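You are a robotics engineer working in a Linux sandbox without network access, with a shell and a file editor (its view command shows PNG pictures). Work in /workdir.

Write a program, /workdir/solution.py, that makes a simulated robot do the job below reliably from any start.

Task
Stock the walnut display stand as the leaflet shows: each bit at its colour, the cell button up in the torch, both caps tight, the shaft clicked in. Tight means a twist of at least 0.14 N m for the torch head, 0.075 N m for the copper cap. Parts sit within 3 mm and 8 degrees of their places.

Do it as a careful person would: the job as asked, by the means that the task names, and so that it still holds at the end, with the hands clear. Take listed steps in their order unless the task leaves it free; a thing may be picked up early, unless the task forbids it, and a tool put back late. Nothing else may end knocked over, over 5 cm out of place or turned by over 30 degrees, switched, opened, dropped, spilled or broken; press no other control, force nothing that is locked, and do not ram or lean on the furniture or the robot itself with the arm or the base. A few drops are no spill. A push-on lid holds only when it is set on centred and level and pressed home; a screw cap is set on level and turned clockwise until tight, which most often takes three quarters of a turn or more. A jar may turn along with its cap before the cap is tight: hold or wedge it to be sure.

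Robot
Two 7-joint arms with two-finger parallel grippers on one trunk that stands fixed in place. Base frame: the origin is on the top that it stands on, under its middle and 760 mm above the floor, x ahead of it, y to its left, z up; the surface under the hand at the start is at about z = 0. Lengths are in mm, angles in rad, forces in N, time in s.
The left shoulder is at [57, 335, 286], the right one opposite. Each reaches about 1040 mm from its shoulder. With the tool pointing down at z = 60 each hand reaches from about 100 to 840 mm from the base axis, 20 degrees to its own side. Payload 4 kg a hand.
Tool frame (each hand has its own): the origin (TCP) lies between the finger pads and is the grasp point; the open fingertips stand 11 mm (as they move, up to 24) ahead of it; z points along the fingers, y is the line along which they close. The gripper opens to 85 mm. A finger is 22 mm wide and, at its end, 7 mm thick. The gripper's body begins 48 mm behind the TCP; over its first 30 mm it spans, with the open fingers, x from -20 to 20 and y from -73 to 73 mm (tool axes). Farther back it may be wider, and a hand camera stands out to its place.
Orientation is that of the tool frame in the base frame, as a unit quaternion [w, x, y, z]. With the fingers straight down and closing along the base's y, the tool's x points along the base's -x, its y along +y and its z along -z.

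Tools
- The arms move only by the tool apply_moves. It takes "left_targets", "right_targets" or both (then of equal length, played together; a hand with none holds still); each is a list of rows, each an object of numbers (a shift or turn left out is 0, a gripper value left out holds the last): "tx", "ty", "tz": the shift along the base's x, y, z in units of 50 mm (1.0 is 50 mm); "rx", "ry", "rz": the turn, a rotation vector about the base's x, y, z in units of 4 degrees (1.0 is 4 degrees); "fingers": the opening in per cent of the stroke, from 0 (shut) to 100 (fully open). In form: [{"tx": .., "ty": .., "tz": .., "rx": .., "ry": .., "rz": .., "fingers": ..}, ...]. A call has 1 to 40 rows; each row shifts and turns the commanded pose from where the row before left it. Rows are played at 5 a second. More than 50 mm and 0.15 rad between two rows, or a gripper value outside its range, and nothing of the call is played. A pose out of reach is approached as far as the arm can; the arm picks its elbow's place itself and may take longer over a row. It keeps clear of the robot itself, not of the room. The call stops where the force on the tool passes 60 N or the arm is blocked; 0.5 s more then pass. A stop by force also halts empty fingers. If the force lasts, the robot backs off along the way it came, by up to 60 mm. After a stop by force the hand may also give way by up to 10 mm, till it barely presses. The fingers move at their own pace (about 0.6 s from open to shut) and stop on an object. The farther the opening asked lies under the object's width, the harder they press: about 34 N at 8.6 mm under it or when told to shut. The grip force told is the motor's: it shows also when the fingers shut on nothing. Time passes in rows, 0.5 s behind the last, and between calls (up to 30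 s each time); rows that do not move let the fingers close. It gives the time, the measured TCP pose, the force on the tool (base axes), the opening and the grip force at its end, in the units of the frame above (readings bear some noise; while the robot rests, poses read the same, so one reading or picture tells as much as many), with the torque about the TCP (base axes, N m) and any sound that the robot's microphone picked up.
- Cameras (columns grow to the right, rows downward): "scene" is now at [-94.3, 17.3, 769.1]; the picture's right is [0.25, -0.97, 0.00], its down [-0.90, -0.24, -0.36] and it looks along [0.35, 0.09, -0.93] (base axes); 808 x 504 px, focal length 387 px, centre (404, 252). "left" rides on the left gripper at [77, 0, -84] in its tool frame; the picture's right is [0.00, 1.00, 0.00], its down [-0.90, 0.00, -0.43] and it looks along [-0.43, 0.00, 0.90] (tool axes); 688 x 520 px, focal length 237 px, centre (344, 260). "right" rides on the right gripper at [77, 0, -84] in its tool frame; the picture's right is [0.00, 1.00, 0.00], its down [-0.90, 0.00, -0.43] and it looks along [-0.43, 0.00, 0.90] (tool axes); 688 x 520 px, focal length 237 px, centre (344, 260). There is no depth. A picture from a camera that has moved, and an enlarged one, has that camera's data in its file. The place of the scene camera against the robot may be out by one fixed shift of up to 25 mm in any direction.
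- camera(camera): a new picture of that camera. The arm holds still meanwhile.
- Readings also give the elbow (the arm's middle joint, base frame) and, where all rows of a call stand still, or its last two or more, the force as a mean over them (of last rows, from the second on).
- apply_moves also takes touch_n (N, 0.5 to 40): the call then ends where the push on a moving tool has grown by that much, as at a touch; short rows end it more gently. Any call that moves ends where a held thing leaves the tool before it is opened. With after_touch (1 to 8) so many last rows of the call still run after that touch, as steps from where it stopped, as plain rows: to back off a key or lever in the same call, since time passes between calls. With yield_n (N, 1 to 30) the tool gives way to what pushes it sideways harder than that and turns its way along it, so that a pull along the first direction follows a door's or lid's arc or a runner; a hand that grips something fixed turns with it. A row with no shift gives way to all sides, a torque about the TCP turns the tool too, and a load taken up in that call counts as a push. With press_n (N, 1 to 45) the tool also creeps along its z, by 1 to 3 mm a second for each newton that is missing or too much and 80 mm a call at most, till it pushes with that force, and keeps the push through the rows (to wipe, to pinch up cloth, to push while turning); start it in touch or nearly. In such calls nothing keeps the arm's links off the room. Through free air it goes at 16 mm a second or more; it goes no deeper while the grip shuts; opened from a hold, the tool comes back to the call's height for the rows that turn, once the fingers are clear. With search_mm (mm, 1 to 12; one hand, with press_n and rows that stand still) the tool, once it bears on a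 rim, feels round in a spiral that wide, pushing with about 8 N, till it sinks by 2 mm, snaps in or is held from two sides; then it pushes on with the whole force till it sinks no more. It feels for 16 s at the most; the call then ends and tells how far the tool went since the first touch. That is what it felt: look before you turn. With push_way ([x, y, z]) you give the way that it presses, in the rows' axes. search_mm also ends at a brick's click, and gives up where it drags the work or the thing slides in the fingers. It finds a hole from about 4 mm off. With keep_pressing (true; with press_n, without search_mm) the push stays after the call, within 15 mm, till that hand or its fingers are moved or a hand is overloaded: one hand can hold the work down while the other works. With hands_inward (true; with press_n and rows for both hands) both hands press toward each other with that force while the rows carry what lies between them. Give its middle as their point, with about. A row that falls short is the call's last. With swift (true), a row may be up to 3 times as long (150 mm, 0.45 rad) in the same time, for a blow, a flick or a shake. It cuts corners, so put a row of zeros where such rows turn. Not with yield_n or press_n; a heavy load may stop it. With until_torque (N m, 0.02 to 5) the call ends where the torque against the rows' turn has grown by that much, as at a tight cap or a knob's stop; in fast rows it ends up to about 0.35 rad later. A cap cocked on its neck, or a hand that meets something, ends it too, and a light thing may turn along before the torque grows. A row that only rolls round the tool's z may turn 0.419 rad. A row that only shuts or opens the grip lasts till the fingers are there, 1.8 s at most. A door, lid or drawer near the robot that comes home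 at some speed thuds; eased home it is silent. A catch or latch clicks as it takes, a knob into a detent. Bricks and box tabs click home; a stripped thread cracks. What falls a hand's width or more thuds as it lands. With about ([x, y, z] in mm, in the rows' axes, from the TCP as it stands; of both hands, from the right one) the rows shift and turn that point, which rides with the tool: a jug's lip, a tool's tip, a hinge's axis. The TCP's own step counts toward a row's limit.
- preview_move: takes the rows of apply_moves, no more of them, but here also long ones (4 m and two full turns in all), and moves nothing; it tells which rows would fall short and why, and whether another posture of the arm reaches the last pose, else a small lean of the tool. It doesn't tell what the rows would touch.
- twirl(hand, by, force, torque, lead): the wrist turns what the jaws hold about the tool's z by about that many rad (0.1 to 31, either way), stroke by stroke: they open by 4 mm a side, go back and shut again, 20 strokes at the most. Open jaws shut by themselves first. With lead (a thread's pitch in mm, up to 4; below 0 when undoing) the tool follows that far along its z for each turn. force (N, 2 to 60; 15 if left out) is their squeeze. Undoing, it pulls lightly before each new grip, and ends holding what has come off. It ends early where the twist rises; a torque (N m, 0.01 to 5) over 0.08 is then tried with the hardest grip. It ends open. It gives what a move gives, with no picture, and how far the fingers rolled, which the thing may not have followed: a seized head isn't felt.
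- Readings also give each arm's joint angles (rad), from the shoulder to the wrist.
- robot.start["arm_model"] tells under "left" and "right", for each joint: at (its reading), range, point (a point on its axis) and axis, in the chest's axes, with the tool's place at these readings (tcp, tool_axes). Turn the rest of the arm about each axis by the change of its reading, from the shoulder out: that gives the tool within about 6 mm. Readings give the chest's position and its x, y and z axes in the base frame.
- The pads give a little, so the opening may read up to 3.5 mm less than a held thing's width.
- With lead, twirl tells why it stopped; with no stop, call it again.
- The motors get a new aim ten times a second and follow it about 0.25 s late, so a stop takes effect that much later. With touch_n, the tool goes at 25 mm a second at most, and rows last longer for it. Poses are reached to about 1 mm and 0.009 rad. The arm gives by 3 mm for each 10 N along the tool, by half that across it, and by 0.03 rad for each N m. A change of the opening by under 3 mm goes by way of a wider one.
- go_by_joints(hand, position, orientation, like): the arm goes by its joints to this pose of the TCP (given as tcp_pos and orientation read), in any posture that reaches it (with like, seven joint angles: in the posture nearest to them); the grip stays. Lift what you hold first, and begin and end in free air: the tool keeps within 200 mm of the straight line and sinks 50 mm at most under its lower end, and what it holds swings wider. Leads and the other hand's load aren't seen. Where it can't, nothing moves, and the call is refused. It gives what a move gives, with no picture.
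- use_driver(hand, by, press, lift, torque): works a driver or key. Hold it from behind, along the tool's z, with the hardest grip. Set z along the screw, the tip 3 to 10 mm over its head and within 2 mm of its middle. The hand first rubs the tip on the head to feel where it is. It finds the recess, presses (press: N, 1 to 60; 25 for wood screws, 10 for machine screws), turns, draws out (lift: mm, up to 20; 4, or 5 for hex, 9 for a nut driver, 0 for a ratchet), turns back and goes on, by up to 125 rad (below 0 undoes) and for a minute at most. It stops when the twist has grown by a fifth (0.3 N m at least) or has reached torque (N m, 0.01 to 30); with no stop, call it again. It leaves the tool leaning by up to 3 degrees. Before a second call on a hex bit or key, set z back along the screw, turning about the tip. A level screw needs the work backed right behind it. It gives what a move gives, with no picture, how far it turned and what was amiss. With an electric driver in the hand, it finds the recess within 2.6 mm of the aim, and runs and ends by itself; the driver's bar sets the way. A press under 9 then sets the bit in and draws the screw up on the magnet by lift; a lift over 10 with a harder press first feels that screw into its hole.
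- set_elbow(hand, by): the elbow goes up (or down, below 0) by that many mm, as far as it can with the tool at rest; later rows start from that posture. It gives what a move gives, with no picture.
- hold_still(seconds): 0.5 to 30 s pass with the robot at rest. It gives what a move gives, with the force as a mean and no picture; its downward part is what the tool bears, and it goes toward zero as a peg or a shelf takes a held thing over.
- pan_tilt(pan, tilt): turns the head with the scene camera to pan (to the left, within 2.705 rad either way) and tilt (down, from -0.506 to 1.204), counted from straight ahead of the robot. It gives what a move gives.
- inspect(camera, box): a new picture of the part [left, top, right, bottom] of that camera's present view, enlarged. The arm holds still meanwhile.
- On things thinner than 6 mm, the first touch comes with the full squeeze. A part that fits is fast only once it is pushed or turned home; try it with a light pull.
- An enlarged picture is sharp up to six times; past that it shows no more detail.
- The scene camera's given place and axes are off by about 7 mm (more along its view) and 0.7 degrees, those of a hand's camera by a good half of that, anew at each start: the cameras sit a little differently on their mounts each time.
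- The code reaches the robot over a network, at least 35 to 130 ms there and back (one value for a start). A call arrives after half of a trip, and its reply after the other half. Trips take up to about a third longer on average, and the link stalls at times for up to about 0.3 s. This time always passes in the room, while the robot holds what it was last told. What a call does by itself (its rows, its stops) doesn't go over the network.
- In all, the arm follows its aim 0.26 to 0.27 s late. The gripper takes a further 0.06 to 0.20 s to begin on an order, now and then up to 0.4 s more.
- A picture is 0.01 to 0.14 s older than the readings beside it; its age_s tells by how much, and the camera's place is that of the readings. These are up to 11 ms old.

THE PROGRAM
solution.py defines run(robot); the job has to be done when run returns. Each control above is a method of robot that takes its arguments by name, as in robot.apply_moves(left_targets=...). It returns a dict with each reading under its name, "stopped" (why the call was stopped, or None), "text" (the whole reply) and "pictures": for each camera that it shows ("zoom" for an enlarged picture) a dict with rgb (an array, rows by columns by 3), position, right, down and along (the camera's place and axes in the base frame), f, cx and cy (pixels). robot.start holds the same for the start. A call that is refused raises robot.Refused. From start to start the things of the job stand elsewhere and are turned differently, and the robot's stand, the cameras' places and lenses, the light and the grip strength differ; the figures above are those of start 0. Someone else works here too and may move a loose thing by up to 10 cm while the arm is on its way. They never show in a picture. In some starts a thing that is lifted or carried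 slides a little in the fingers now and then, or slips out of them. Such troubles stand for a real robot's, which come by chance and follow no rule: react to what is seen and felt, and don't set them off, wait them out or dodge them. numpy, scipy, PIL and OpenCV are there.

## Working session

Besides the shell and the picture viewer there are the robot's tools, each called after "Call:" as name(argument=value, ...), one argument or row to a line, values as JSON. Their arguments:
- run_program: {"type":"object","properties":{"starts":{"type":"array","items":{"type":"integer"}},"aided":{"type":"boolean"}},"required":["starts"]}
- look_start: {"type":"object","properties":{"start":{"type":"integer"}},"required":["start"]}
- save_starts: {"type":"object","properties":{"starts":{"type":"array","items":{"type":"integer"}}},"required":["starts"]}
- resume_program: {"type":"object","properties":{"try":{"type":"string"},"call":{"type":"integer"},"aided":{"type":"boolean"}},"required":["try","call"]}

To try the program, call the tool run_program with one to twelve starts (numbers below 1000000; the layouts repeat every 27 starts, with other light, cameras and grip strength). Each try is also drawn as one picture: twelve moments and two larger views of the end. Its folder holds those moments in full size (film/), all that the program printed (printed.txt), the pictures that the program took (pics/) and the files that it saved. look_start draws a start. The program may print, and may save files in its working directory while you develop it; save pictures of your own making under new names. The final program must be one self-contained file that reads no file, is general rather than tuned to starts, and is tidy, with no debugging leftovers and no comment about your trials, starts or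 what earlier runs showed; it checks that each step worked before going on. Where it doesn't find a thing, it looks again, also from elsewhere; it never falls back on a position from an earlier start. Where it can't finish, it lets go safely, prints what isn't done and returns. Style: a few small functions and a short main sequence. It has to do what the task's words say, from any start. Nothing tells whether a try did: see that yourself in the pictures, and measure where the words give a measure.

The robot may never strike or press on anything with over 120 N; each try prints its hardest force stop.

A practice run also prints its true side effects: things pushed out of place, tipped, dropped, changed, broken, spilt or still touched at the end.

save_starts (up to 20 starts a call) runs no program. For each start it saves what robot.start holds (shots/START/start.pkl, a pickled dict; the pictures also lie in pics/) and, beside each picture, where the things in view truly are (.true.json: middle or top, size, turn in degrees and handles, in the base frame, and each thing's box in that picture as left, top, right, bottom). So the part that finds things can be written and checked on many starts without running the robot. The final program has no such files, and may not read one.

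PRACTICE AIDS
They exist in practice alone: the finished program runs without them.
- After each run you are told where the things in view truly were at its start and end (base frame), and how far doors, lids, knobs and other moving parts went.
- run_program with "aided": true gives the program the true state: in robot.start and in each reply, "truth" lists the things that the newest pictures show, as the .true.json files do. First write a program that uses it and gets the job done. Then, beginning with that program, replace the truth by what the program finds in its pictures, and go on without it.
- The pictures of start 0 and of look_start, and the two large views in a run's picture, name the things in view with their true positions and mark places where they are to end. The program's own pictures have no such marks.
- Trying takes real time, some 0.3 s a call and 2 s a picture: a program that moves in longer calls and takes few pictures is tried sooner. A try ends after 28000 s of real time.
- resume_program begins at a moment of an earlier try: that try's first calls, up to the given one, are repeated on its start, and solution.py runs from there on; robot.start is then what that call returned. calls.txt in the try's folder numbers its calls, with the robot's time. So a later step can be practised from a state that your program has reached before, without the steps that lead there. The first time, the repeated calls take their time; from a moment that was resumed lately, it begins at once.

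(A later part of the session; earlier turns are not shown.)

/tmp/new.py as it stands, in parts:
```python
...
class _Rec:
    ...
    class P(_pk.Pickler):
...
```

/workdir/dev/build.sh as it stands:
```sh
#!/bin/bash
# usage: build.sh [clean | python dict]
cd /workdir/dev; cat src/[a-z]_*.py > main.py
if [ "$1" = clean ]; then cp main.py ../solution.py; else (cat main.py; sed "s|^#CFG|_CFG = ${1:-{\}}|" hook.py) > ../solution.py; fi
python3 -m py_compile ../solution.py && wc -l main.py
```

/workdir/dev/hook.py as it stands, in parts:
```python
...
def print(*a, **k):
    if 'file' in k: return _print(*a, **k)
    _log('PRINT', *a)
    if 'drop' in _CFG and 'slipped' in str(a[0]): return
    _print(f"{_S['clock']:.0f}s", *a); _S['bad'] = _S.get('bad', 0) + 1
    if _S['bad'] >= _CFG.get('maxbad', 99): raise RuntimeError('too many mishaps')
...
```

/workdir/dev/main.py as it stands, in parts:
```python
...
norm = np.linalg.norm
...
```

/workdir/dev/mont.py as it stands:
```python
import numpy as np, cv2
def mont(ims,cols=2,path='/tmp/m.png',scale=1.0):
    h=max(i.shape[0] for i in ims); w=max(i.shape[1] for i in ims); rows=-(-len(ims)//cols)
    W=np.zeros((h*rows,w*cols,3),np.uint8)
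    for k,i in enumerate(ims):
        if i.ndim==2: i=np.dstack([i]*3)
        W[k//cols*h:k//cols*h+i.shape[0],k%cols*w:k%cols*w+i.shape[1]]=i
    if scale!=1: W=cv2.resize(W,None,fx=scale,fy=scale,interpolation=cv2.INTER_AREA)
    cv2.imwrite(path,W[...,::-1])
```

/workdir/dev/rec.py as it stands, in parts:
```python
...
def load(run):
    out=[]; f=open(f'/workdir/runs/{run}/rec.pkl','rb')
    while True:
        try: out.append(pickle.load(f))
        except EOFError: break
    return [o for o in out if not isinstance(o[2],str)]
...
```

```bash
cd /workdir; ls runs/027_start151; cat runs/027_start151/log.txt | tail -20 | cut -c1-260; find runs -name rec.pkl | head -40; ls pics | head -30; python3 - <<'E'
import json,glob
for f in glob.glob('/workdir/shots/0/pics/*.true.json')[:1]+glob.glob('/workdir/shots/0/*.true.json')[:1]:
    d=json.load(open(f))
    for t in (d['things'] if isinstance(d,dict) else d):
        if 'pry' in t['name'] or 'token' in t['name'] or 'pen' in t['name']: print(t)
E
```

```text
calls.txt
film
film.png
log.txt
printed.txt
solution.py
open 26 (-15, 92, 110, 180, 52) limit 90.5 r26 bot's body 3.0 nearest 60.8 [ 14. -43. -22.]
open 26 (-20, 160, 124, 180, 130) limit 85.0 r28 bot's body 5.0 nearest 60.5 [ 11. -13.  24.]
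open 26 (-20, 160, 124, 180, 200) limit 84.0 r27 bot's body 4.0 nearest 59.5 [ 11. -13.  24.]
open 26 (-15, 92, 124, 180, 130) limit 91.0 r27 bot's body 6.0 nearest 57.6 [ 14. -43. -22.]
open 26 (-15, 92, 124, 180, 190) limit 91.0 r27 bot's body 6.0 nearest 57.6 [ 14. -43. -22.]
open 60 (-20, 160, 124, 180, 52) limit 74.0 r32 bot's body 4.0 nearest 60.1 [ 11. -30.  19.]
open 60 (-20, 160, 124, 0, 52) limit 74.0 r36 bot's body 4.0 nearest 60.1 [-11.  30.  19.]
open 60 (-20, 160, 110, 180, 52) limit 73.0 r32 bot's body 3.0 nearest 59.5 [ 11. -30.  19.]
open 60 (-20, 160, 138, 0, 52) limit 73.0 r36 bot's body 3.0 nearest 60.1 [-11.  30.  19.]
open 60 (-20, 126, 124, 180, 52) limit 93.0 r24 bot's body 3.0 nearest 57.1 [ 11. -37.  19.]
open 60 (-20, -174, 124, 180, 52) limit 91.5 r25 bot's body 4.0 nearest 60.4 [11. 37. 19.]
open 60 (-60, 120, 124, 180, 52) limit 71.5 r34 bot's body 4.0 nearest 57.9 [ 11. -30.  19.]
open 60 (20, 200, 124, 180, 52) limit 74.0 r32 bot's body 4.0 nearest 60.1 [11. 30. 19.]
open 60 (55, 200, 130, 180, 27) limit 86.5 r27 bot's body 4.0 nearest 50.7 [ 11. -37.  19.]
open 60 (-15, 92, 124, 180, 52) limit 105.0 r21 bot's body 5.0 nearest 59.2 [ 11. -43.  12.]
open 60 (-15, 92, 110, 180, 52) limit 104.0 r21 bot's body 4.0 nearest 58.5 [ 11. -43.  12.]
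open 60 (-20, 160, 124, 180, 130) limit 74.0 r32 bot's body 4.0 nearest 60.1 [ 11. -30.  19.]
open 60 (-20, 160, 124, 180, 200) limit 74.0 r31 bot's body 4.0 nearest 60.1 [ 11. -30.  19.]
open 60 (-15, 92, 124, 180, 130) limit 105.0 r21 bot's body 5.0 nearest 59.2 [ 11. -43.  12.]
open 60 (-15, 92, 124, 180, 190) limit 105.0 r21 bot's body 5.0 nearest 59.2 [ 11. -43.  12.]
runs/017_start48/rec.pkl
runs/017_start33/rec.pkl
runs/025_start98/rec.pkl
runs/025_start117/rec.pkl
runs/021_start65/rec.pkl
runs/025_start110/rec.pkl
runs/017_start43/rec.pkl
runs/025_start156/rec.pkl
runs/017_start47/rec.pkl
runs/025_start129/rec.pkl
runs/016_start7/rec.pkl
runs/014_start0/rec.pkl
runs/012_start0/rec.pkl
runs/016_start0/rec.pkl
runs/017_start30/rec.pkl
runs/023_start71/rec.pkl
runs/025_start112/rec.pkl
runs/016_start1/rec.pkl
runs/016_start9/rec.pkl
runs/021_start0/rec.pkl
runs/021_start63/rec.pkl
runs/018_start20/rec.pkl
{'name': 'pocket pen', 'centre': [315.0, -227.0, 65.0], 'size': [11.0, 11.0, 119.0], 'yaw': -90.0, 'tilt': 0, 'foot_top_z': [5.0, 124.0], 'box': [562, 202, 589, 230]}
{'name': 'mini pry bar', 'centre': [335.0, -255.0, 55.0], 'size': [16.0, 6.0, 100.0], 'yaw': -90.0, 'tilt': 0, 'foot_top_z': [5.0, 105.0], 'box': [576, 201, 603, 224]}
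{'name': 'brass token', 'centre': [215.0, -242.0, 23.0], 'size': [36.0, 4.0, 36.0], 'yaw': -90.0, 'tilt': 2, 'foot_top_z': [4.0, 42.0], 'box': [558, 268, 578, 277]}
```

```bash
cd /workdir/dev; ls /workdir/pics | head; ls /tmp/*.png | head -50; for r in 016_start7 016_start0 016_start1 016_start9 014_start0 021_start0; do echo $r; grep -n "pry bar" ../runs/$r/log.txt | head -8 | cut -c1-200; done
```

```text
/tmp/m.png
/tmp/m2.png
/tmp/o.png
/tmp/o1.png
016_start7
73:[ 57  117.4] ===== pry bar
74:[ 57  117.4] best_plan pry bar right pick(335.4,-305.2,75.5 y-90.0 t0.0) put(290.9,-97.5,80.5 y-87.5 t0.0) span 6.0 0.1s
77:[ 61  121.5] support ['pry bar'] 0.58 0.0s
84:[ 67  131.0] fit_load pry bar 0.56 moved [ 0.01 -0.01 -3.68] [-0.02 -0.08 -0.  ] 0.0s
89:[ 70  137.0] insert pry bar True off [0.16 0.16 3.8 ] depth 22 0.0s
92:[ 73  139.9] support ['pry bar'] 0.51 0.0s
016_start0
016_start1
73:[ 58  119.6] ===== pry bar
74:[ 58  119.6] best_plan pry bar right pick(335.1,-305.2,75.5 y-90.0 t0.0) put(291.8,-113.8,80.5 y-87.0 t0.0) span 6.0 0.1s
77:[ 62  123.7] support ['pry bar'] 0.52 0.0s
84:[ 68  133.6] fit_load pry bar 0.46 moved [ 0.18  0.11 -2.7 ] [0.04 0.01 0.  ] 0.1s
89:[ 71  139.8] insert pry bar True off [-0.24  0.19  2.63] depth 22 0.0s
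92:[ 74  142.5] support ['pry bar'] 0.56 0.0s
016_start9
73:[ 57  115.2] ===== pry bar
74:[ 57  115.2] best_plan pry bar right pick(335.1,-304.8,75.5 y-90.0 t0.0) put(314.1,-82.5,80.5 y-63.0 t0.0) span 6.0 0.1s
77:[ 61  119.2] support ['pry bar'] 0.60 0.0s
84:[ 67  129.2] fit_load pry bar 0.49 moved [-0.06  0.14 -1.43] [-0.13  0.09  0.  ] 0.0s
89:[ 70  135.1] insert pry bar True off [-0.15 -0.13  1.61] depth 22 0.0s
92:[ 73  137.7] support ['pry bar'] 0.42 0.0s
014_start0
021_start0
```

```bash
cd /workdir/dev; cat > t52.py <<'E'
import pickle,cv2,numpy as np,sys
from mont import mont
def load(run):
    out=[]; f=open(f'/workdir/runs/{run}/rec.pkl','rb')
    while True:
        try: out.append(pickle.load(f))
        except EOFError: break
    return out
c=[]
for run,n0,a,b in [('016_start7',65,(335.4,-305.2,55),(290.9,-97.5,60)),('016_start9',65,(335.1,-304.8,55),(314.1,-82.5,60)),('016_start1',66,(335.1,-305.2,55),(291.8,-113.8,60))]:
    rec=load(run)
    if len(rec)==1: rec=rec[0]
    for n,r in enumerate(rec):
        if r[0]!='inspect' or isinstance(r[2],str): continue
        p=r[2]['pictures']['zoom']; P=np.array(a if n<n0 else b)-p['position']
        z=P@p['along']; x=p['cx']+p['f']*(P@p['right'])/z; y=p['cy']+p['f']*(P@p['down'])/z
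        if z>0 and 20<x<668 and 20<y<500:
            s=p['f']/z; face=P[0]/np.linalg.norm(P)
            im=p['rgb']; im=cv2.imdecode(im,1) if im.ndim<3 else im
            k=400/(s*110)
            c.append((s*face,cv2.warpAffine(im,np.float32([[k,0,200-x*k],[0,k,200-y*k]]),(400,400),flags=cv2.INTER_CUBIC)))
c.sort(key=lambda t:t[0]); print([round(t[0],2) for t in c])
ims=[t[1] for t in c[:4]+c[-4:]]
cv2.imwrite('/tmp/m.png',np.vstack([np.hstack(ims[:4]),np.hstack(ims[4:])])[...,::-1])
E
python3 t52.py | head
```

```text
[np.float64(-0.02), np.float64(0.0), np.float64(0.01), np.float64(0.01), np.float64(0.08), np.float64(0.1), np.float64(0.15), np.float64(0.16), np.float64(0.16), np.float64(0.16), np.float64(0.16), np.float64(0.16), np.float64(0.16), np.float64(0.33), np.float64(0.35), np.float64(0.57), np.float64(0.79), np.float64(0.85), np.float64(0.91), np.float64(1.19), np.float64(1.22), np.float64(1.23), np.float64(1.29), np.float64(1.5)]
```

View /tmp/m.png

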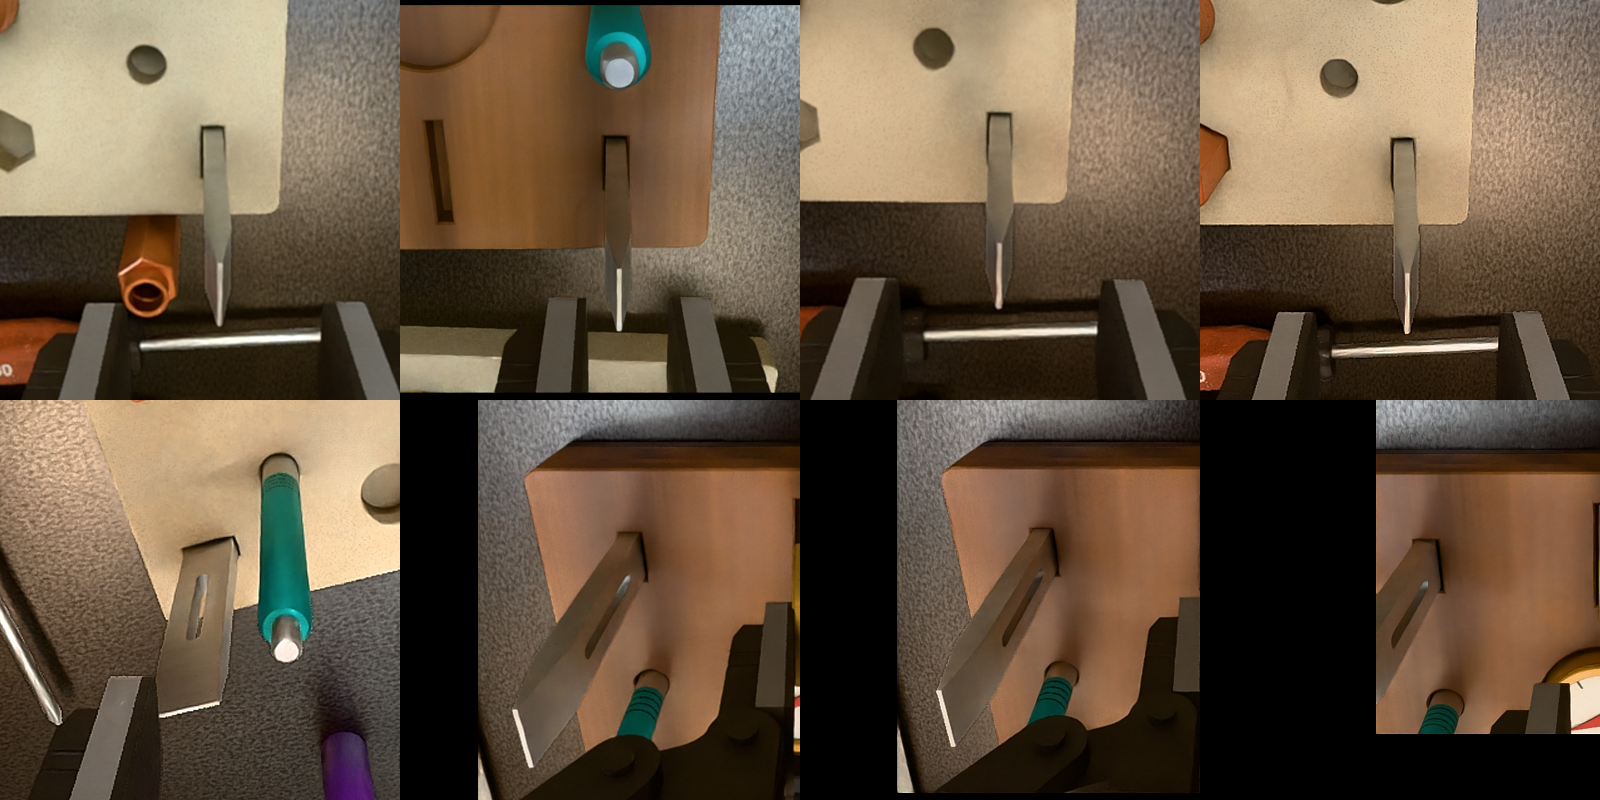

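```bash
cd /workdir/dev; rm -rf bak/src028; cp -r src bak/src028; ./build.sh "{'maxbad':10}"
```

```text
2114 main.py
```

Call:
run_program(
  starts=[139,151,154,158,164,165,168,170,171,182,186,187],
)

```text
start 139: the program ran to its end; ended at 850 s after 431 calls; force stops 0; side effects: none; picture: runs/028_start139/film.png
truly, at the start (base frame, mm): walnut display stand middle [249.0, -80.0, 16.0], turned -86.0 degrees; torch barrel middle [398.0, -318.0, 36.0], turned 71.0 degrees; driver handle middle [477.0, 194.0, 39.0], turned 162.0 degrees; copper capsule middle [356.0, -389.0, 26.0], turned -178.0 degrees; pocket pen middle [315.0, -327.0, 65.0], turned -90.0 degrees; mini pry bar middle [335.0, -355.0, 55.0], turned -90.0 degrees; purple cell middle [331.0, -295.0, 38.0], turned -90.0 degrees; bit rail middle [186.0, 164.0, 27.0], turned -84.0 degrees; long red bit middle [227.0, 168.0, 30.0], turned -84.0 degrees; long orange bit middle [269.0, 130.0, 30.0], turned -84.0 degrees; long yellow bit middle [260.0, 214.0, 30.0], turned -84.0 degrees; long green bit middle [223.0, 210.0, 30.0], turned -84.0 degrees; long blue bit middle [264.0, 172.0, 30.0], turned -84.0 degrees; long white bit middle [231.0, 126.0, 30.0], turned -84.0 degrees; brass compass middle [217.0, -271.0, 28.0], turned -90.0 degrees; brass token middle [215.0, -342.0, 23.0], turned -90.0 degrees
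truly, at the end (base frame, mm): walnut display stand middle [249.0, -80.0, 16.0], turned -86.0 degrees; torch barrel middle [269.0, 24.0, 46.0], turned 92.0 degrees; driver handle middle [273.0, -28.0, 49.0], turned -25.0 degrees; copper capsule middle [277.0, -78.0, 36.0], turned -150.0 degrees; pocket pen middle [281.0, -125.0, 70.0], turned -56.0 degrees; mini pry bar middle [286.0, -177.0, 60.0], turned -86.0 degrees; purple cell middle [270.0, 25.0, 48.0], turned -64.0 degrees; bit rail middle [219.0, -27.0, 34.0], turned -86.0 degrees; long red bit middle [218.0, 25.0, 54.0], turned -71.0 degrees; long orange bit middle [219.0, 4.0, 54.0], turned 124.0 degrees; long yellow bit middle [221.0, -16.0, 54.0], turned -101.0 degrees; long green bit middle [222.0, -38.0, 54.0], turned -146.0 degrees; long blue bit middle [224.0, -59.0, 54.0], turned -86.0 degrees; long white bit middle [226.0, -80.0, 54.0], turned -145.0 degrees; brass compass middle [226.0, -129.0, 35.0], turned -86.0 degrees; brass token middle [229.0, -185.0, 40.0], turned -86.0 degrees
240s copper cap: the copper cap slipped out of the fingers
850s The stand is stocked.

start 151: the program ran to its end; ended at 856 s after 403 calls; force stops 0; side effects: none; picture: runs/028_start151/film.png
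truly, at the start (base frame, mm): walnut display stand middle [231.0, 24.0, 16.0], turned -92.0 degrees; torch barrel middle [279.0, -155.0, 41.0], turned -90.0 degrees; driver handle middle [408.0, 295.0, 39.0], turned -13.0 degrees; copper capsule middle [131.0, -364.0, 26.0], turned -55.0 degrees; pocket pen middle [265.0, -227.0, 65.0], turned -90.0 degrees; mini pry bar middle [285.0, -255.0, 55.0], turned -90.0 degrees; purple cell middle [443.0, -214.0, 33.0], turned 72.0 degrees; bit rail middle [160.0, 261.0, 27.0], turned -90.0 degrees; long red bit middle [201.0, 261.0, 30.0], turned -90.0 degrees; long orange bit middle [239.0, 219.0, 30.0], turned -90.0 degrees; long yellow bit middle [239.0, 303.0, 30.0], turned -90.0 degrees; long green bit middle [201.0, 303.0, 30.0], turned -90.0 degrees; long blue bit middle [239.0, 261.0, 30.0], turned -90.0 degrees; long white bit middle [201.0, 219.0, 30.0], turned -90.0 degrees; brass compass middle [167.0, -171.0, 28.0], turned -90.0 degrees; brass token middle [165.0, -242.0, 23.0], turned -90.0 degrees
truly, at the end (base frame, mm): walnut display stand middle [231.0, 23.0, 16.0], turned -92.0 degrees; torch barrel middle [263.0, 124.0, 46.0], turned -95.0 degrees; driver handle middle [261.0, 72.0, 49.0], turned 87.0 degrees; copper capsule middle [259.0, 22.0, 36.0], turned 142.0 degrees; pocket pen middle [257.0, -25.0, 70.0], turned -92.0 degrees; mini pry bar middle [254.0, -77.0, 60.0], turned -92.0 degrees; bit rail middle [206.0, 79.0, 34.0], turned -92.0 degrees; long red bit middle [210.0, 132.0, 54.0], turned 178.0 degrees; long orange bit middle [209.0, 111.0, 54.0], turned 118.0 degrees; long yellow bit middle [208.0, 89.0, 54.0], turned 133.0 degrees; long green bit middle [207.0, 69.0, 54.0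], turned -152.0 degrees; long blue bit middle [208.0, 48.0, 54.0], turned 148.0 degrees; long white bit middle [207.0, 27.0, 54.0], turned -93.0 degrees; brass compass middle [202.0, -23.0, 35.0], turned -92.0 degrees; brass token middle [199.0, -79.0, 40.0], turned -92.0 degrees; torch head middle [263.0, 124.0, 89.0], turned -96.0 degrees
856s The stand is stocked.

start 154: the program ran to its end; ended at 851 s after 418 calls; force stops 0; side effects: none; picture: runs/028_start154/film.png
truly, at the start (base frame, mm): walnut display stand middle [213.0, -57.0, 16.0], turned -82.0 degrees; torch barrel middle [272.0, -255.0, 41.0], turned -89.0 degrees; driver handle middle [324.0, 204.0, 39.0], turned 128.0 degrees; copper capsule middle [426.0, -352.0, 26.0], turned 145.0 degrees; pocket pen middle [259.0, -327.0, 65.0], turned -89.0 degrees; mini pry bar middle [280.0, -355.0, 55.0], turned -89.0 degrees; purple cell middle [275.0, -295.0, 38.0], turned -89.0 degrees; bit rail middle [150.0, 170.0, 27.0], turned -90.0 degrees; long red bit middle [191.0, 171.0, 30.0], turned -90.0 degrees; long orange bit middle [230.0, 129.0, 30.0], turned -90.0 degrees; long yellow bit middle [229.0, 213.0, 30.0], turned -90.0 degrees; long green bit middle [191.0, 213.0, 30.0], turned -90.0 degrees; long blue bit middle [229.0, 171.0, 30.0], turned -90.0 degrees; long white bit middle [192.0, 129.0, 30.0], turned -90.0 degrees; brass compass middle [160.0, -273.0, 28.0], turned -89.0 degrees; brass token middle [159.0, -343.0, 23.0], turned -89.0 degrees
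truly, at the end (base frame, mm): walnut display stand middle [213.0, -57.0, 16.0], turned -82.0 degrees; torch barrel middle [227.0, 48.0, 46.0], turned -83.0 degrees; driver handle middle [233.0, -3.0, 49.0], turned 97.0 degrees; copper capsule middle [241.0, -53.0, 36.0], turned -87.0 degrees; pocket pen middle [248.0, -100.0, 70.0], turned -37.0 degrees; mini pry bar middle [255.0, -152.0, 60.0], turned -82.0 degrees; purple cell middle [227.0, 48.0, 48.0], turned -56.0 degrees; bit rail middle [179.0, -7.0, 34.0], turned -82.0 degrees; long red bit middle [174.0, 46.0, 54.0], turned -68.0 degrees; long orange bit middle [177.0, 24.0, 54.0], turned 128.0 degrees; long yellow bit middle [180.0, 4.0, 54.0], turned 143.0 degrees; long green bit middle [184.0, -17.0, 54.0], turned -142.0 degrees; long blue bit middle [186.0, -37.0, 54.0], turned -82.0 degrees; long white bit middle [189.0, -58.0, 54.0], turned -82.0 degrees; brass compass middle [193.0, -108.0, 35.0], turned -82.0 degrees; brass token middle [200.0, -163.0, 40.0], turned -82.0 degrees
851s The stand is stocked.

start 158: the program ran to its end; ended at 1044 s after 613 calls; force stops 0; side effects: none; picture: runs/028_start158/film.png
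truly, at the start (base frame, mm): walnut display stand middle [190.0, -13.0, 16.0], turned 68.0 degrees; torch barrel middle [329.0, -205.0, 41.0], turned -90.0 degrees; driver handle middle [333.0, 257.0, 44.0], turned -90.0 degrees; copper capsule middle [269.0, -301.0, 31.0], turned -90.0 degrees; pocket pen middle [315.0, -277.0, 65.0], turned -90.0 degrees; mini pry bar middle [335.0, -305.0, 55.0], turned -90.0 degrees; purple cell middle [368.0, -236.0, 33.0], turned 95.0 degrees; bit rail middle [210.0, 225.0, 27.0], turned -90.0 degrees; long red bit middle [251.0, 225.0, 30.0], turned -90.0 degrees; long orange bit middle [289.0, 183.0, 30.0], turned -90.0 degrees; long yellow bit middle [289.0, 267.0, 30.0], turned -90.0 degrees; long green bit middle [251.0, 267.0, 30.0], turned -90.0 degrees; long blue bit middle [289.0, 225.0, 30.0], turned -90.0 degrees; long white bit middle [251.0, 183.0, 30.0], turned -90.0 degrees; brass compass middle [217.0, -221.0, 28.0], turned -90.0 degrees; brass token middle [215.0, -292.0, 23.0], turned -90.0 degrees
truly, at the end (base frame, mm): walnut display stand middle [190.0, -14.0, 16.0], turned 68.0 degrees; torch barrel middle [126.0, -97.0, 46.0], turned -55.0 degrees; driver handle middle [146.0, -49.0, 49.0], turned -112.0 degrees; copper capsule middle [164.0, -3.0, 36.0], turned -57.0 degrees; pocket pen middle [182.0, 41.0, 70.0], turned -37.0 degrees; mini pry bar middle [201.0, 89.0, 60.0], turned 68.0 degrees; purple cell middle [126.0, -98.0, 48.0], turned 132.0 degrees; bit rail middle [195.0, -74.0, 34.0], turned 68.0 degrees; long red bit middle [173.0, -121.0, 54.0], turned -112.0 degrees; long orange bit middle [181.0, -101.0, 54.0], turned 38.0 degrees; long yellow bit middle [189.0, -83.0, 54.0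], turned -82.0 degrees; long green bit middle [198.0, -63.0, 54.0], turned -7.0 degrees; long blue bit middle [205.0, -43.0, 54.0], turned -112.0 degrees; long white bit middle [213.0, -24.0, 54.0], turned -113.0 degrees; brass compass middle [234.0, 21.0, 35.0], turned 68.0 degrees; brass token middle [254.0, 73.0, 40.0], turned 68.0 degrees
959s white bit: the white bit does not go in
1044s The stand is stocked.

start 164: the program ran to its end; ended at 820 s after 405 calls; force stops 0; side effects: none; picture: runs/028_start164/film.png
truly, at the start (base frame, mm): walnut display stand middle [211.0, 44.0, 16.0], turned -51.0 degrees; torch barrel middle [329.0, -155.0, 41.0], turned -90.0 degrees; driver handle middle [397.0, 307.0, 39.0], turned 92.0 degrees; copper capsule middle [467.0, -270.0, 26.0], turned 179.0 degrees; pocket pen middle [315.0, -227.0, 65.0], turned -90.0 degrees; mini pry bar middle [335.0, -255.0, 55.0], turned -90.0 degrees; purple cell middle [471.0, -192.0, 33.0], turned -8.0 degrees; bit rail middle [210.0, 275.0, 27.0], turned -90.0 degrees; long red bit middle [251.0, 275.0, 30.0], turned -90.0 degrees; long orange bit middle [289.0, 233.0, 30.0], turned -90.0 degrees; long yellow bit middle [289.0, 317.0, 30.0], turned -90.0 degrees; long green bit middle [251.0, 317.0, 30.0], turned -90.0 degrees; long blue bit middle [289.0, 275.0, 30.0], turned -90.0 degrees; long white bit middle [251.0, 233.0, 30.0], turned -90.0 degrees; brass compass middle [217.0, -171.0, 28.0], turned -90.0 degrees; brass token middle [215.0, -242.0, 23.0], turned -90.0 degrees
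truly, at the end (base frame, mm): walnut display stand middle [211.0, 44.0, 16.0], turned -51.0 degrees; torch barrel middle [168.0, 140.0, 46.0], turned -54.0 degrees; driver handle middle [201.0, 100.0, 49.0], turned -51.0 degrees; copper capsule middle [232.0, 61.0, 36.0], turned -175.0 degrees; pocket pen middle [263.0, 24.0, 70.0], turned -51.0 degrees; mini pry bar middle [296.0, -17.0, 60.0], turned -51.0 degrees; bit rail middle [156.0, 68.0, 34.0], turned -51.0 degrees; long red bit middle [125.0, 110.0, 54.0], turned 160.0 degrees; long orange bit middle [138.0, 94.0, 54.0], turned -81.0 degrees; long yellow bit middle [151.0, 77.0, 54.0], turned 174.0 degrees; long green bit middle [165.0, 61.0, 54.0], turned -171.0 degrees; long blue bit middle [177.0, 44.0, 54.0], turned -171.0 degrees; long white bit middle [190.0, 28.0, 54.0], turned -111.0 degrees; brass compass middle [220.0, -11.0, 35.0], turned -51.0 degrees; brass token middle [255.0, -54.0, 40.0], turned -51.0 degrees; torch head middle [168.0, 140.0, 89.0], turned -83.0 degrees
820s The stand is stocked.

start 165: the program ran to its end; ended at 910 s after 443 calls; force stops 0; side effects: none; picture: runs/028_start165/film.png
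truly, at the start (base frame, mm): walnut display stand middle [186.0, -81.0, 16.0], turned -95.0 degrees; torch barrel middle [307.0, -58.0, 36.0], turned -167.0 degrees; driver handle middle [372.0, 197.0, 11.0], turned 51.0 degrees; copper capsule middle [185.0, -390.0, 26.0], turned -118.0 degrees; pocket pen middle [315.0, -327.0, 65.0], turned -90.0 degrees; mini pry bar middle [335.0, -355.0, 55.0], turned -90.0 degrees; purple cell middle [408.0, -303.0, 33.0], turned -98.0 degrees; bit rail middle [197.0, 145.0, 27.0], turned -82.0 degrees; long red bit middle [237.0, 150.0, 30.0], turned -82.0 degrees; long orange bit middle [280.0, 114.0, 30.0], turned -82.0 degrees; long yellow bit middle [269.0, 197.0, 30.0], turned -82.0 degrees; long green bit middle [232.0, 192.0, 30.0], turned -82.0 degrees; long blue bit middle [275.0, 155.0, 30.0], turned -82.0 degrees; long white bit middle [243.0, 109.0, 30.0], turned -82.0 degrees; brass compass middle [217.0, -271.0, 28.0], turned -90.0 degrees; brass token middle [215.0, -342.0, 23.0], turned -90.0 degrees
truly, at the end (base frame, mm): walnut display stand middle [186.0, -81.0, 16.0], turned -95.0 degrees; torch barrel middle [223.0, 18.0, 46.0], turned -159.0 degrees; driver handle middle [218.0, -33.0, 49.0], turned -154.0 degrees; copper capsule middle [213.0, -83.0, 36.0], turned -40.0 degrees; pocket pen middle [212.0, -129.0, 70.0], turned -17.0 degrees; mini pry bar middle [205.0, -183.0, 60.0], turned -95.0 degrees; purple cell middle [222.0, 18.0, 48.0], turned -61.0 degrees; bit rail middle [164.0, -24.0, 34.0], turned -95.0 degrees; long red bit middle [171.0, 28.0, 54.0], turned -80.0 degrees; long orange bit middle [169.0, 7.0, 54.0], turned -125.0 degrees; long yellow bit middle [167.0, -13.0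, 54.0], turned -110.0 degrees; long green bit middle [166.0, -35.0, 54.0], turned -155.0 degrees; long blue bit middle [163.0, -55.0, 54.0], turned -96.0 degrees; long white bit middle [162.0, -76.0, 54.0], turned -96.0 degrees; brass compass middle [154.0, -126.0, 35.0], turned -95.0 degrees; brass token middle [149.0, -182.0, 40.0], turned -95.0 degrees
910s The stand is stocked.

start 168: the program ran to its end; ended at 1146 s after 540 calls; force stops 0; side effects: none; picture: runs/028_start168/film.png
truly, at the start (base frame, mm): walnut display stand middle [260.0, 78.0, 16.0], turned -99.0 degrees; torch barrel middle [400.0, -178.0, 36.0], turned -88.0 degrees; driver handle middle [498.0, 349.0, 39.0], turned -54.0 degrees; copper capsule middle [156.0, -191.0, 9.0], turned -114.0 degrees; pocket pen middle [315.0, -177.0, 65.0], turned -90.0 degrees; mini pry bar middle [335.0, -205.0, 55.0], turned -89.0 degrees; purple cell middle [433.0, -137.0, 33.0], turned 6.0 degrees; bit rail middle [188.0, 307.0, 27.0], turned -89.0 degrees; long red bit middle [229.0, 307.0, 30.0], turned -89.0 degrees; long orange bit middle [268.0, 266.0, 30.0], turned -89.0 degrees; long yellow bit middle [266.0, 350.0, 30.0], turned -89.0 degrees; long green bit middle [228.0, 349.0, 30.0], turned -89.0 degrees; long blue bit middle [267.0, 308.0, 30.0], turned -89.0 degrees; long white bit middle [230.0, 265.0, 30.0], turned -89.0 degrees; brass compass middle [217.0, -121.0, 28.0], turned -90.0 degrees; brass token middle [215.0, -191.0, 23.0], turned -90.0 degrees
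truly, at the end (base frame, mm): walnut display stand middle [260.0, 78.0, 16.0], turned -99.0 degrees; torch barrel middle [304.0, 175.0, 46.0], turned -42.0 degrees; driver handle middle [295.0, 124.0, 49.0], turned 141.0 degrees; copper capsule middle [287.0, 74.0, 36.0], turned 74.0 degrees; pocket pen middle [279.0, 26.0, 70.0], turned -69.0 degrees; mini pry bar middle [272.0, -24.0, 60.0], turned -99.0 degrees; bit rail middle [242.0, 137.0, 34.0], turned -99.0 degrees; long red bit middle [252.0, 188.0, 54.0], turned -84.0 degrees; long orange bit middle [249.0, 168.0, 54.0], turned 111.0 degrees; long yellow bit middle [246.0, 147.0, 54.0], turned 125.0 degrees; long green bit middle [242.0, 126.0, 54.0], turned -159.0 degrees; long blue bit middle [239.0, 105.0, 54.0], turned 141.0 degrees; long white bit middle [236.0, 85.0, 54.0], turned -159.0 degrees; brass compass middle [225.0, 35.0, 35.0], turned -99.0 degrees; brass token middle [216.0, -18.0, 40.0], turned -99.0 degrees; torch head middle [304.0, 175.0, 89.0], turned -118.0 degrees
349s copper capsule: the left hand cannot get there
1037s token: the token slipped out of the fingers
1146s The stand is stocked.

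start 170: the program ran to its end; ended at 880 s after 435 calls; force stops 0; side effects: none; picture: runs/028_start170/film.png
truly, at the start (base frame, mm): walnut display stand middle [250.0, 46.0, 16.0], turned -95.0 degrees; torch barrel middle [329.0, -155.0, 41.0], turned -90.0 degrees; driver handle middle [352.0, 72.0, 39.0], turned 0.0 degrees; copper capsule middle [253.0, -290.0, 26.0], turned 71.0 degrees; pocket pen middle [315.0, -227.0, 65.0], turned -90.0 degrees; mini pry bar middle [335.0, -255.0, 55.0], turned -90.0 degrees; purple cell middle [371.0, -195.0, 33.0], turned 134.0 degrees; bit rail middle [195.0, 273.0, 27.0], turned -88.0 degrees; long red bit middle [236.0, 275.0, 30.0], turned -88.0 degrees; long orange bit middle [275.0, 234.0, 30.0], turned -88.0 degrees; long yellow bit middle [272.0, 318.0, 30.0], turned -88.0 degrees; long green bit middle [234.0, 317.0, 30.0], turned -88.0 degrees; long blue bit middle [274.0, 276.0, 30.0], turned -88.0 degrees; long white bit middle [237.0, 233.0, 30.0], turned -88.0 degrees; brass compass middle [217.0, -171.0, 28.0], turned -90.0 degrees; brass token middle [215.0, -242.0, 23.0], turned -90.0 degrees
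truly, at the end (base frame, mm): walnut display stand middle [250.0, 46.0, 16.0], turned -95.0 degrees; torch barrel middle [287.0, 145.0, 46.0], turned -98.0 degrees; driver handle middle [282.0, 94.0, 49.0], turned 85.0 degrees; pocket pen middle [274.0, -3.0, 70.0], turned -65.0 degrees; mini pry bar middle [270.0, -55.0, 60.0], turned -95.0 degrees; purple cell middle [287.0, 146.0, 48.0], turned -179.0 degrees; bit rail middle [229.0, 103.0, 34.0], turned -95.0 degrees; long red bit middle [236.0, 155.0, 54.0], turned -82.0 degrees; long yellow bit middle [232.0, 114.0, 54.0], turned -110.0 degrees; long green bit middle [230.0, 93.0, 54.0], turned -155.0 degrees; long blue bit middle [229.0, 72.0, 54.0], turned 146.0 degrees; long white bit middle [227.0, 51.0, 54.0], turned -155.0 degrees; brass compass middle [219.0, 2.0, 35.0], turned -95.0 degrees; brass token middle [215.0, -55.0, 40.0], turned -95.0 degrees; torch head middle [287.0, 145.0, 89.0], turned -98.0 degrees; extension shaft middle [282.0, 94.0, 104.0], turned -96.0 degrees
561s pry bar: the pry bar was missed by the fingers
880s The stand is stocked.

start 171: the program ran to its end; ended at 784 s after 399 calls; force stops 0; side effects: none; picture: runs/028_start171/film.png
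truly, at the start (base frame, mm): walnut display stand middle [244.0, -6.0, 16.0], turned -63.0 degrees; torch barrel middle [329.0, -205.0, 41.0], turned -90.0 degrees; driver handle middle [398.0, 244.0, 39.0], turned -17.0 degrees; copper capsule middle [269.0, -301.0, 31.0], turned -90.0 degrees; pocket pen middle [315.0, -277.0, 65.0], turned -90.0 degrees; mini pry bar middle [335.0, -305.0, 55.0], turned -90.0 degrees; purple cell middle [437.0, -284.0, 33.0], turned -4.0 degrees; bit rail middle [210.0, 225.0, 27.0], turned -90.0 degrees; long red bit middle [251.0, 225.0, 30.0], turned -90.0 degrees; long orange bit middle [289.0, 183.0, 30.0], turned -90.0 degrees; long yellow bit middle [289.0, 267.0, 30.0], turned -90.0 degrees; long green bit middle [251.0, 267.0, 30.0], turned -90.0 degrees; long blue bit middle [289.0, 225.0, 30.0], turned -90.0 degrees; long white bit middle [251.0, 183.0, 30.0], turned -90.0 degrees; brass compass middle [217.0, -221.0, 28.0], turned -90.0 degrees; brass token middle [215.0, -292.0, 23.0], turned -90.0 degrees
truly, at the end (base frame, mm): walnut display stand middle [244.0, -6.0, 16.0], turned -63.0 degrees; torch barrel middle [222.0, 97.0, 46.0], turned -65.0 degrees; driver handle middle [246.0, 51.0, 49.0], turned -3.0 degrees; copper capsule middle [269.0, 7.0, 36.0], turned -9.0 degrees; pocket pen middle [291.0, -36.0, 70.0], turned -48.0 degrees; mini pry bar middle [313.0, -82.0, 60.0], turned -63.0 degrees; purple cell middle [222.0, 98.0, 48.0], turned 62.0 degrees; bit rail middle [195.0, 29.0, 34.0], turned -63.0 degrees; long red bit middle [173.0, 77.0, 54.0], turned -169.0 degrees; long orange bit middle [183.0, 59.0, 54.0], turned -93.0 degrees; long yellow bit middle [192.0, 40.0, 54.0], turned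 162.0 degrees; long green bit middle [202.0, 21.0, 54.0], turned -137.0 degrees; long blue bit middle [211.0, 2.0, 54.0], turned 177.0 degrees; long white bit middle [220.0, -17.0, 54.0], turned -124.0 degrees; brass compass middle [241.0, -60.0, 35.0], turned -63.0 degrees; brass token middle [267.0, -111.0, 40.0], turned -63.0 degrees
784s The stand is stocked.

start 182: the program ran to its end; ended at 1091 s after 537 calls; force stops 0; side effects: none; picture: runs/028_start182/film.png
truly, at the start (base frame, mm): walnut display stand middle [194.0, 151.0, 16.0], turned -92.0 degrees; torch barrel middle [279.0, -55.0, 41.0], turned -90.0 degrees; driver handle middle [283.0, 407.0, 44.0], turned -90.0 degrees; copper capsule middle [135.0, -231.0, 26.0], turned -170.0 degrees; pocket pen middle [265.0, -127.0, 65.0], turned -90.0 degrees; mini pry bar middle [285.0, -155.0, 55.0], turned -90.0 degrees; purple cell middle [388.0, -109.0, 33.0], turned 11.0 degrees; bit rail middle [160.0, 375.0, 27.0], turned -90.0 degrees; long red bit middle [201.0, 375.0, 30.0], turned -90.0 degrees; long orange bit middle [239.0, 333.0, 30.0], turned -90.0 degrees; long yellow bit middle [239.0, 417.0, 30.0], turned -90.0 degrees; long green bit middle [201.0, 417.0, 30.0], turned -90.0 degrees; long blue bit middle [239.0, 375.0, 30.0], turned -90.0 degrees; long white bit middle [201.0, 333.0, 30.0], turned -90.0 degrees; brass compass middle [167.0, -71.0, 28.0], turned -90.0 degrees; brass token middle [165.0, -142.0, 23.0], turned -90.0 degrees
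truly, at the end (base frame, mm): walnut display stand middle [194.0, 151.0, 16.0], turned -92.0 degrees; torch barrel middle [226.0, 252.0, 46.0], turned -95.0 degrees; driver handle middle [224.0, 201.0, 49.0], turned -152.0 degrees; pocket pen middle [220.0, 103.0, 70.0], turned -92.0 degrees; mini pry bar middle [218.0, 50.0, 60.0], turned -92.0 degrees; long orange bit middle [172.0, 238.0, 54.0], turned 133.0 degrees; long yellow bit middle [172.0, 217.0, 54.0], turned 133.0 degrees; long blue bit middle [170.0, 175.0, 54.0], turned 147.0 degrees; brass compass middle [164.0, 104.0, 35.0], turned -92.0 degrees; brass token middle [163.0, 49.0, 40.0], turned -93.0 degrees; torch head middle [226.0, 252.0, 89.0], turned -111.0 degrees; extension shaft middle [224.0, 201.0, 104.0], turned -92.0 degrees; tin lid middle [420.0, -450.0, 57.0], turned -90.0 degrees; crown cap middle [550.0, -580.0, 164.0], turned -105.0 degrees; steel parts dish middle [310.0, 555.0, 21.0], turned -90.0 degrees; marker pen middle [290.0, -550.0, 9.0], turned 2.0 degrees
532s torch head: the torch head does not go in
1091s The stand is stocked.

start 186: the program ran to its end; ended at 933 s after 436 calls; force stops 0; side effects: none; picture: runs/028_start186/film.png
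truly, at the start (base frame, mm): walnut display stand middle [158.0, 90.0, 16.0], turned 73.0 degrees; torch barrel middle [284.0, 15.0, 36.0], turned -66.0 degrees; driver handle middle [440.0, 373.0, 39.0], turned -177.0 degrees; copper capsule middle [219.0, -201.0, 31.0], turned -90.0 degrees; pocket pen middle [265.0, -177.0, 65.0], turned -90.0 degrees; mini pry bar middle [285.0, -205.0, 55.0], turned -90.0 degrees; purple cell middle [359.0, -157.0, 33.0], turned 81.0 degrees; bit rail middle [160.0, 325.0, 27.0], turned -90.0 degrees; long red bit middle [201.0, 325.0, 30.0], turned -90.0 degrees; long orange bit middle [239.0, 283.0, 30.0], turned -90.0 degrees; long yellow bit middle [239.0, 367.0, 30.0], turned -90.0 degrees; long green bit middle [201.0, 367.0, 30.0], turned -90.0 degrees; long blue bit middle [239.0, 325.0, 30.0], turned -90.0 degrees; long white bit middle [201.0, 283.0, 30.0], turned -90.0 degrees; brass compass middle [167.0, -121.0, 28.0], turned -90.0 degrees; brass token middle [165.0, -192.0, 23.0], turned -90.0 degrees
truly, at the end (base frame, mm): walnut display stand middle [158.0, 90.0, 16.0], turned 73.0 degrees; torch barrel middle [101.0, 1.0, 46.0], turned 131.0 degrees; driver handle middle [116.0, 50.0, 49.0], turned -47.0 degrees; copper capsule middle [131.0, 98.0, 36.0], turned 9.0 degrees; pocket pen middle [146.0, 145.0, 70.0], turned -107.0 degrees; mini pry bar middle [162.0, 194.0, 60.0], turned 73.0 degrees; bit rail middle [168.0, 30.0, 34.0], turned 73.0 degrees; long red bit middle [150.0, -19.0, 54.0], turned -108.0 degrees; long orange bit middle [156.0, 1.0, 54.0], turned -77.0 degrees; long yellow bit middle [163.0, 21.0, 54.0], turned -77.0 degrees; long green bit middle [169.0, 41.0, 54.0], turned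 -167.0 degrees; long blue bit middle [175.0, 61.0, 54.0], turned -107.0 degrees; long white bit middle [182.0, 81.0, 54.0], turned -108.0 degrees; brass compass middle [198.0, 127.0, 37.0], turned 72.0 degrees; brass token middle [214.0, 181.0, 40.0], turned 73.0 degrees; torch head middle [101.0, 1.0, 89.0], turned -78.0 degrees
933s The stand is stocked.

start 187: the program ran to its end; ended at 831 s after 404 calls; force stops 0; side effects: none; picture: runs/028_start187/film.png
truly, at the start (base frame, mm): walnut display stand middle [237.0, 134.0, 16.0], turned -107.0 degrees; torch barrel middle [390.0, -117.0, 36.0], turned 64.0 degrees; driver handle middle [459.0, 437.0, 39.0], turned -23.0 degrees; copper capsule middle [184.0, -192.0, 26.0], turned -19.0 degrees; pocket pen middle [315.0, -127.0, 65.0], turned -90.0 degrees; mini pry bar middle [335.0, -155.0, 55.0], turned -90.0 degrees; purple cell middle [434.0, -99.0, 33.0], turned 25.0 degrees; bit rail middle [193.0, 387.0, 27.0], turned -90.0 degrees; long red bit middle [234.0, 387.0, 30.0], turned -90.0 degrees; long orange bit middle [271.0, 344.0, 30.0], turned -90.0 degrees; long yellow bit middle [272.0, 428.0, 30.0], turned -90.0 degrees; long green bit middle [234.0, 429.0, 30.0], turned -90.0 degrees; long blue bit middle [272.0, 386.0, 30.0], turned -90.0 degrees; long white bit middle [233.0, 345.0, 30.0], turned -90.0 degrees; brass compass middle [217.0, -71.0, 28.0], turned -90.0 degrees; brass token middle [215.0, -142.0, 23.0], turned -90.0 degrees
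truly, at the end (base frame, mm): walnut display stand middle [237.0, 134.0, 16.0], turned -107.0 degrees; torch barrel middle [293.0, 224.0, 46.0], turned 70.0 degrees; driver handle middle [278.0, 174.0, 49.0], turned -107.0 degrees; copper capsule middle [264.0, 126.0, 36.0], turned 132.0 degrees; pocket pen middle [250.0, 80.0, 70.0], turned -77.0 degrees; mini pry bar middle [235.0, 30.0, 60.0], turned -107.0 degrees; bit rail middle [227.0, 193.0, 34.0], turned -107.0 degrees; long red bit middle [245.0, 243.0, 54.0], turned -136.0 degrees; long orange bit middle [238.0, 222.0, 54.0], turned 118.0 degrees; long yellow bit middle [232.0, 202.0, 54.0], turned 178.0 degrees; long green bit middle [226.0, 182.0, 54.0], turned -167.0 degrees; long blue bit middle [220.0, 162.0, 54.0], turned 133.0 degrees; long white bit middle [214.0, 142.0, 54.0], turned 118.0 degrees; brass compass middle [197.0, 96.0, 35.0], turned -107.0 degrees; brass token middle [182.0, 44.0, 40.0], turned -106.0 degrees; torch head middle [293.0, 224.0, 89.0], turned -140.0 degrees
830s The stand is stocked.
```

```bash
cd /workdir/dev; cat lg; n=$(grep -n "===== compass" ../runs/028_start186/log.txt | cut -d: -f1); sed -n "$n,+40p" ../runs/028_start186/log.txt | cut -c1-220
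```

```text
#!/bin/bash
# lg run from to
awk -v a=${2:-0} -v b=${3:-9999} '{n=substr($0,2,4)+0} substr($0,1,1)!="[" || (n>=a && n<=b)' /workdir/runs/$1/log.txt | grep -v '^ \|^Traceback\|^$' | sed -E 's/ [0-9.]+s$//; s/stopped in row/@/; s/ \((left|right) hand\)//; s/ apply / /; s/ +/ /g; s/, /,/g' | cut -c1-${W:-250}
[392  855.5] ===== compass
[393  861.5]    r apply 18  [290.5, -517.9, 329.6] F [0.3, -0.4, -0.5] o 16.9 j7 1.2 
[395  861.5] plan_move compass left cost 7.0 pick(163.2,-117.0,53.2 z>-45 t165.0 r0) put(200.6,123.3,60.2 z>118 t165.0 r0) span 44.0 to stand drop 0 0.8s
[396  867.6]    l apply 26  [163.3, -117.6, 124.0] F [0.1, 0.4, 0.9] o 73.6 j7 1.9 
[398  867.6] slide beige tray 0.58 (223.1,-154.7,0.0 y-90.0 t0.0) 0.1s
[398  867.6] support ['compass'] 0.47 0.0s
[399  870.9]    l apply 12 {'touch_n': 6} [163.5, -116.8, 66.7] F [-0.9, -1.4, -0.6] o 53.7 j7 1.7 
[400  872.1]    l apply 3 {'touch_n': 4} [163.8, -116.8, 52.3] F [-0.2, 0.1, -0.6] o 53.0 j7 1.7 
[401  873.9]    l apply 1  [163.7, -116.9, 52.6] F [-0.1, -0.4, 0.0] o 43.2 j7 1.7 
[402  875.1]    l apply 3  [163.9, -116.9, 72.4] F [0.9, -0.3, -0.3] o 43.2 j7 1.7 
[403  880.6]    l apply 24  [199.4, 122.8, 99.0] F [0.0, 0.2, -0.3] o 43.2 j7 0.1 
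[404  880.6] slide stand 0.57 (158.4,89.3,0.0 y72.8 t0.0) 0.0s
[404  880.6] fit_roll fit_load compass 0.38 moved [-0.06 -0.03 -0.06] [ 0.02 -0.39 -0.01] 0.1s
[404  880.6] take_aim (200.7,122.8,59.5 z>118 t165.4 r0) 0.1s
[405  882.8]    l apply 7 {'touch_n': 5} [199.6, 122.4, 68.4] F [0.9, -1.0, -0.6] o 43.2 j7 0.1 
[406  884.8]    l apply 9 {'touch_n': 5} [200.6, 122.3, 64.0] F [0.1, 0.1, 0.3] o 43.2 j7 0.1 stopped in row 7 (left hand): TOUCH
[407  886.1]    l apply 4 {'touch_n': 10} [199.9, 123.5, 62.6] F [2.2, 2.5, 1.2] o 43.2 j7 0.1 stopped in row 4 (left hand): TOUCH
[408  886.9]    l apply 1  [200.1, 123.0, 63.7] F [3.1, 2.3, -1.6] o 43.2 j7 0.1 
[409  888.0]    l apply 3 {'touch_n': 3} [199.5, 122.1, 65.0] F [0.4, 0.6, 0.4] o 43.2 j7 0.1 stopped in row 2 (left hand): TOUCH
[410  888.8]    l apply 1  [200.3, 123.1, 63.5] F [-0.2, 0.5, -1.1] o 43.2 j7 0.1 
[411  890.2]    l apply 3 {'touch_n': 8} [200.4, 123.5, 62.4] F [0.4, 0.1, 0.1] o 43.2 j7 0.1 stopped in row 3 (left hand): TOUCH
[411  890.2] insert compass True off [-0.28  0.72  2.88] depth 6 0.0s
[412  891.7]    l apply 1  [200.4, 123.4, 62.4] F [0.0, 0.1, -0.3] o 53.7 j7 0.1 
[413  893.4]    l apply 5  [200.2, 122.7, 132.1] F [0.2, -0.6, 0.2] o 53.7 j7 0.1 
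[414  893.4] refit compass 0.33 (198.1,127.5,26.0 y72.9 t0.0) 0.0s
[414  893.4] ===== token
[415  897.6]    l apply 12  [290.9, 520.2, 329.5] F [0.7, 0.8, -0.2] o 53.7 j7 1.1 
[417  897.6] plan_move token right cost 11.1 pick(165.1,-186.4,55.5 z>-90 t165.0 r0) put(213.1,174.6,72.5 z>73 t165.0 r0) span 4.0 to stand drop 0 0.3s
[418  901.0]    r apply 12  [164.9, -184.4, 127.2] F [-0.4, 0.1, 0.3] o 32.9 j7 -0.0 
[420  901.0] slide beige tray 0.73 (223.1,-154.6,0.0 y-90.0 t0.0) 0.1s
[420  901.0] support ['token'] 0.65 0.0s
[421  904.1]    r apply 11 {'touch_n': 6} [165.4, -185.6, 74.6] F [0.5, 0.2, -0.2] o 12.8 j7 -0.3 
[422  905.5]    r apply 4 {'touch_n': 4} [164.6, -186.3, 55.3] F [0.3, -0.7, 0.2] o 12.8 j7 -0.4 
[423  906.8]    r apply 1  [164.7, -186.3, 55.4] F [-1.3, -0.1, -0.5] o 4.1 j7 -0.4 
[424  908.8]    r apply 3  [164.2, -186.6, 75.1] F [0.1, -0.3, -0.4] o 4.1 j7 -0.3 
[425  914.6]    r apply 25  [212.3, 175.0, 114.5] F [-0.9, 0.1, -1.7] o 4.1 j7 2.2 
[426  914.6] slide stand 0.72 (157.8,89.0,0.0 y72.7 t0.0) 0.0s
[426  914.6] fit_roll fit_load token 0.59 moved [ 0.07  0.02 -0.02] [-0.1   0.03  0.03] 0.1s
[426  914.6] take_aim (212.6,174.4,72.4 z>72 t165.0 r-0) 0.1s
[427  916.6]    r apply 6 {'touch_n': 5} [211.4, 172.9, 84.1] F [0.1, 0.4, 0.1] o 4.1 j7 2.1 
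[428  919.4]    r apply 11 {'touch_n': 5} [212.4, 174.6, 73.1] F [1.2, 1.7, 1.5] o 4.1 j7 2.1 stopped in row 11 (right hand): TOUCH
```

```bash
cd /workdir/dev; grep -h "insert compass\|insert bit rail\|insert token" ../runs/028*/log.txt ../runs/026*/log.txt ../runs/024*/log.txt | cut -c13-100 | sort | column -c 200; cat t49.py | head -30
```

```text
# insertion statistics
import re,glob,sys,collections,numpy as np
rows=[]
for f in sorted(sum((glob.glob(f'/workdir/runs/{r}_start*/log.txt') for r in sys.argv[1:]),[])):
    fits=[]
    for l in open(f):
        m=re.search(r'fit_load ([a-z ]+) ([\d.]+) moved \[([^\]]*)\]',l)
        if m: fits.append((float(m[2]),np.linalg.norm(np.array(m[3].split(),float))))
        m=re.search(r'^\[ *(\d+).*(insert|set_on) ([a-z ]+) (True|False) off \[([^\]]*)\]',l)
        if m: rows.append((f.split('/')[3],int(m[1]),m[3],m[4],float(m[5].split()[2]),fits)); fits=[]
        if 'PRINT' in l: fits=[]
by=collections.defaultdict(list)
for r in rows: by['bit' if r[2].endswith(' bit') else r[2]].append(r)
for k,v in by.items():
    z=np.array([r[4] for r in v if r[3]=='True']); s=np.array([r[5][0][0] for r in v if r[5]])
    print(f"{k:16s} n {len(v):3d} looks {dict(sorted(collections.Counter(len(r[5]) for r in v).items()))} z {np.percentile(z,[0,5,50,95,100]).round(1)} sup {np.percentile(s,[0,10,50]).round(2)}")
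for r in rows:
    if r[3]=='False' or len(r[5])>2 or any(x[1]>2 for x in r[5]): print(r[0][:3]+'s'+r[0][9:],*r[1:5],' '.join(f'{a:.2f}/{b:.1f}' for a,b in r[5]))bash: column: command not found
```

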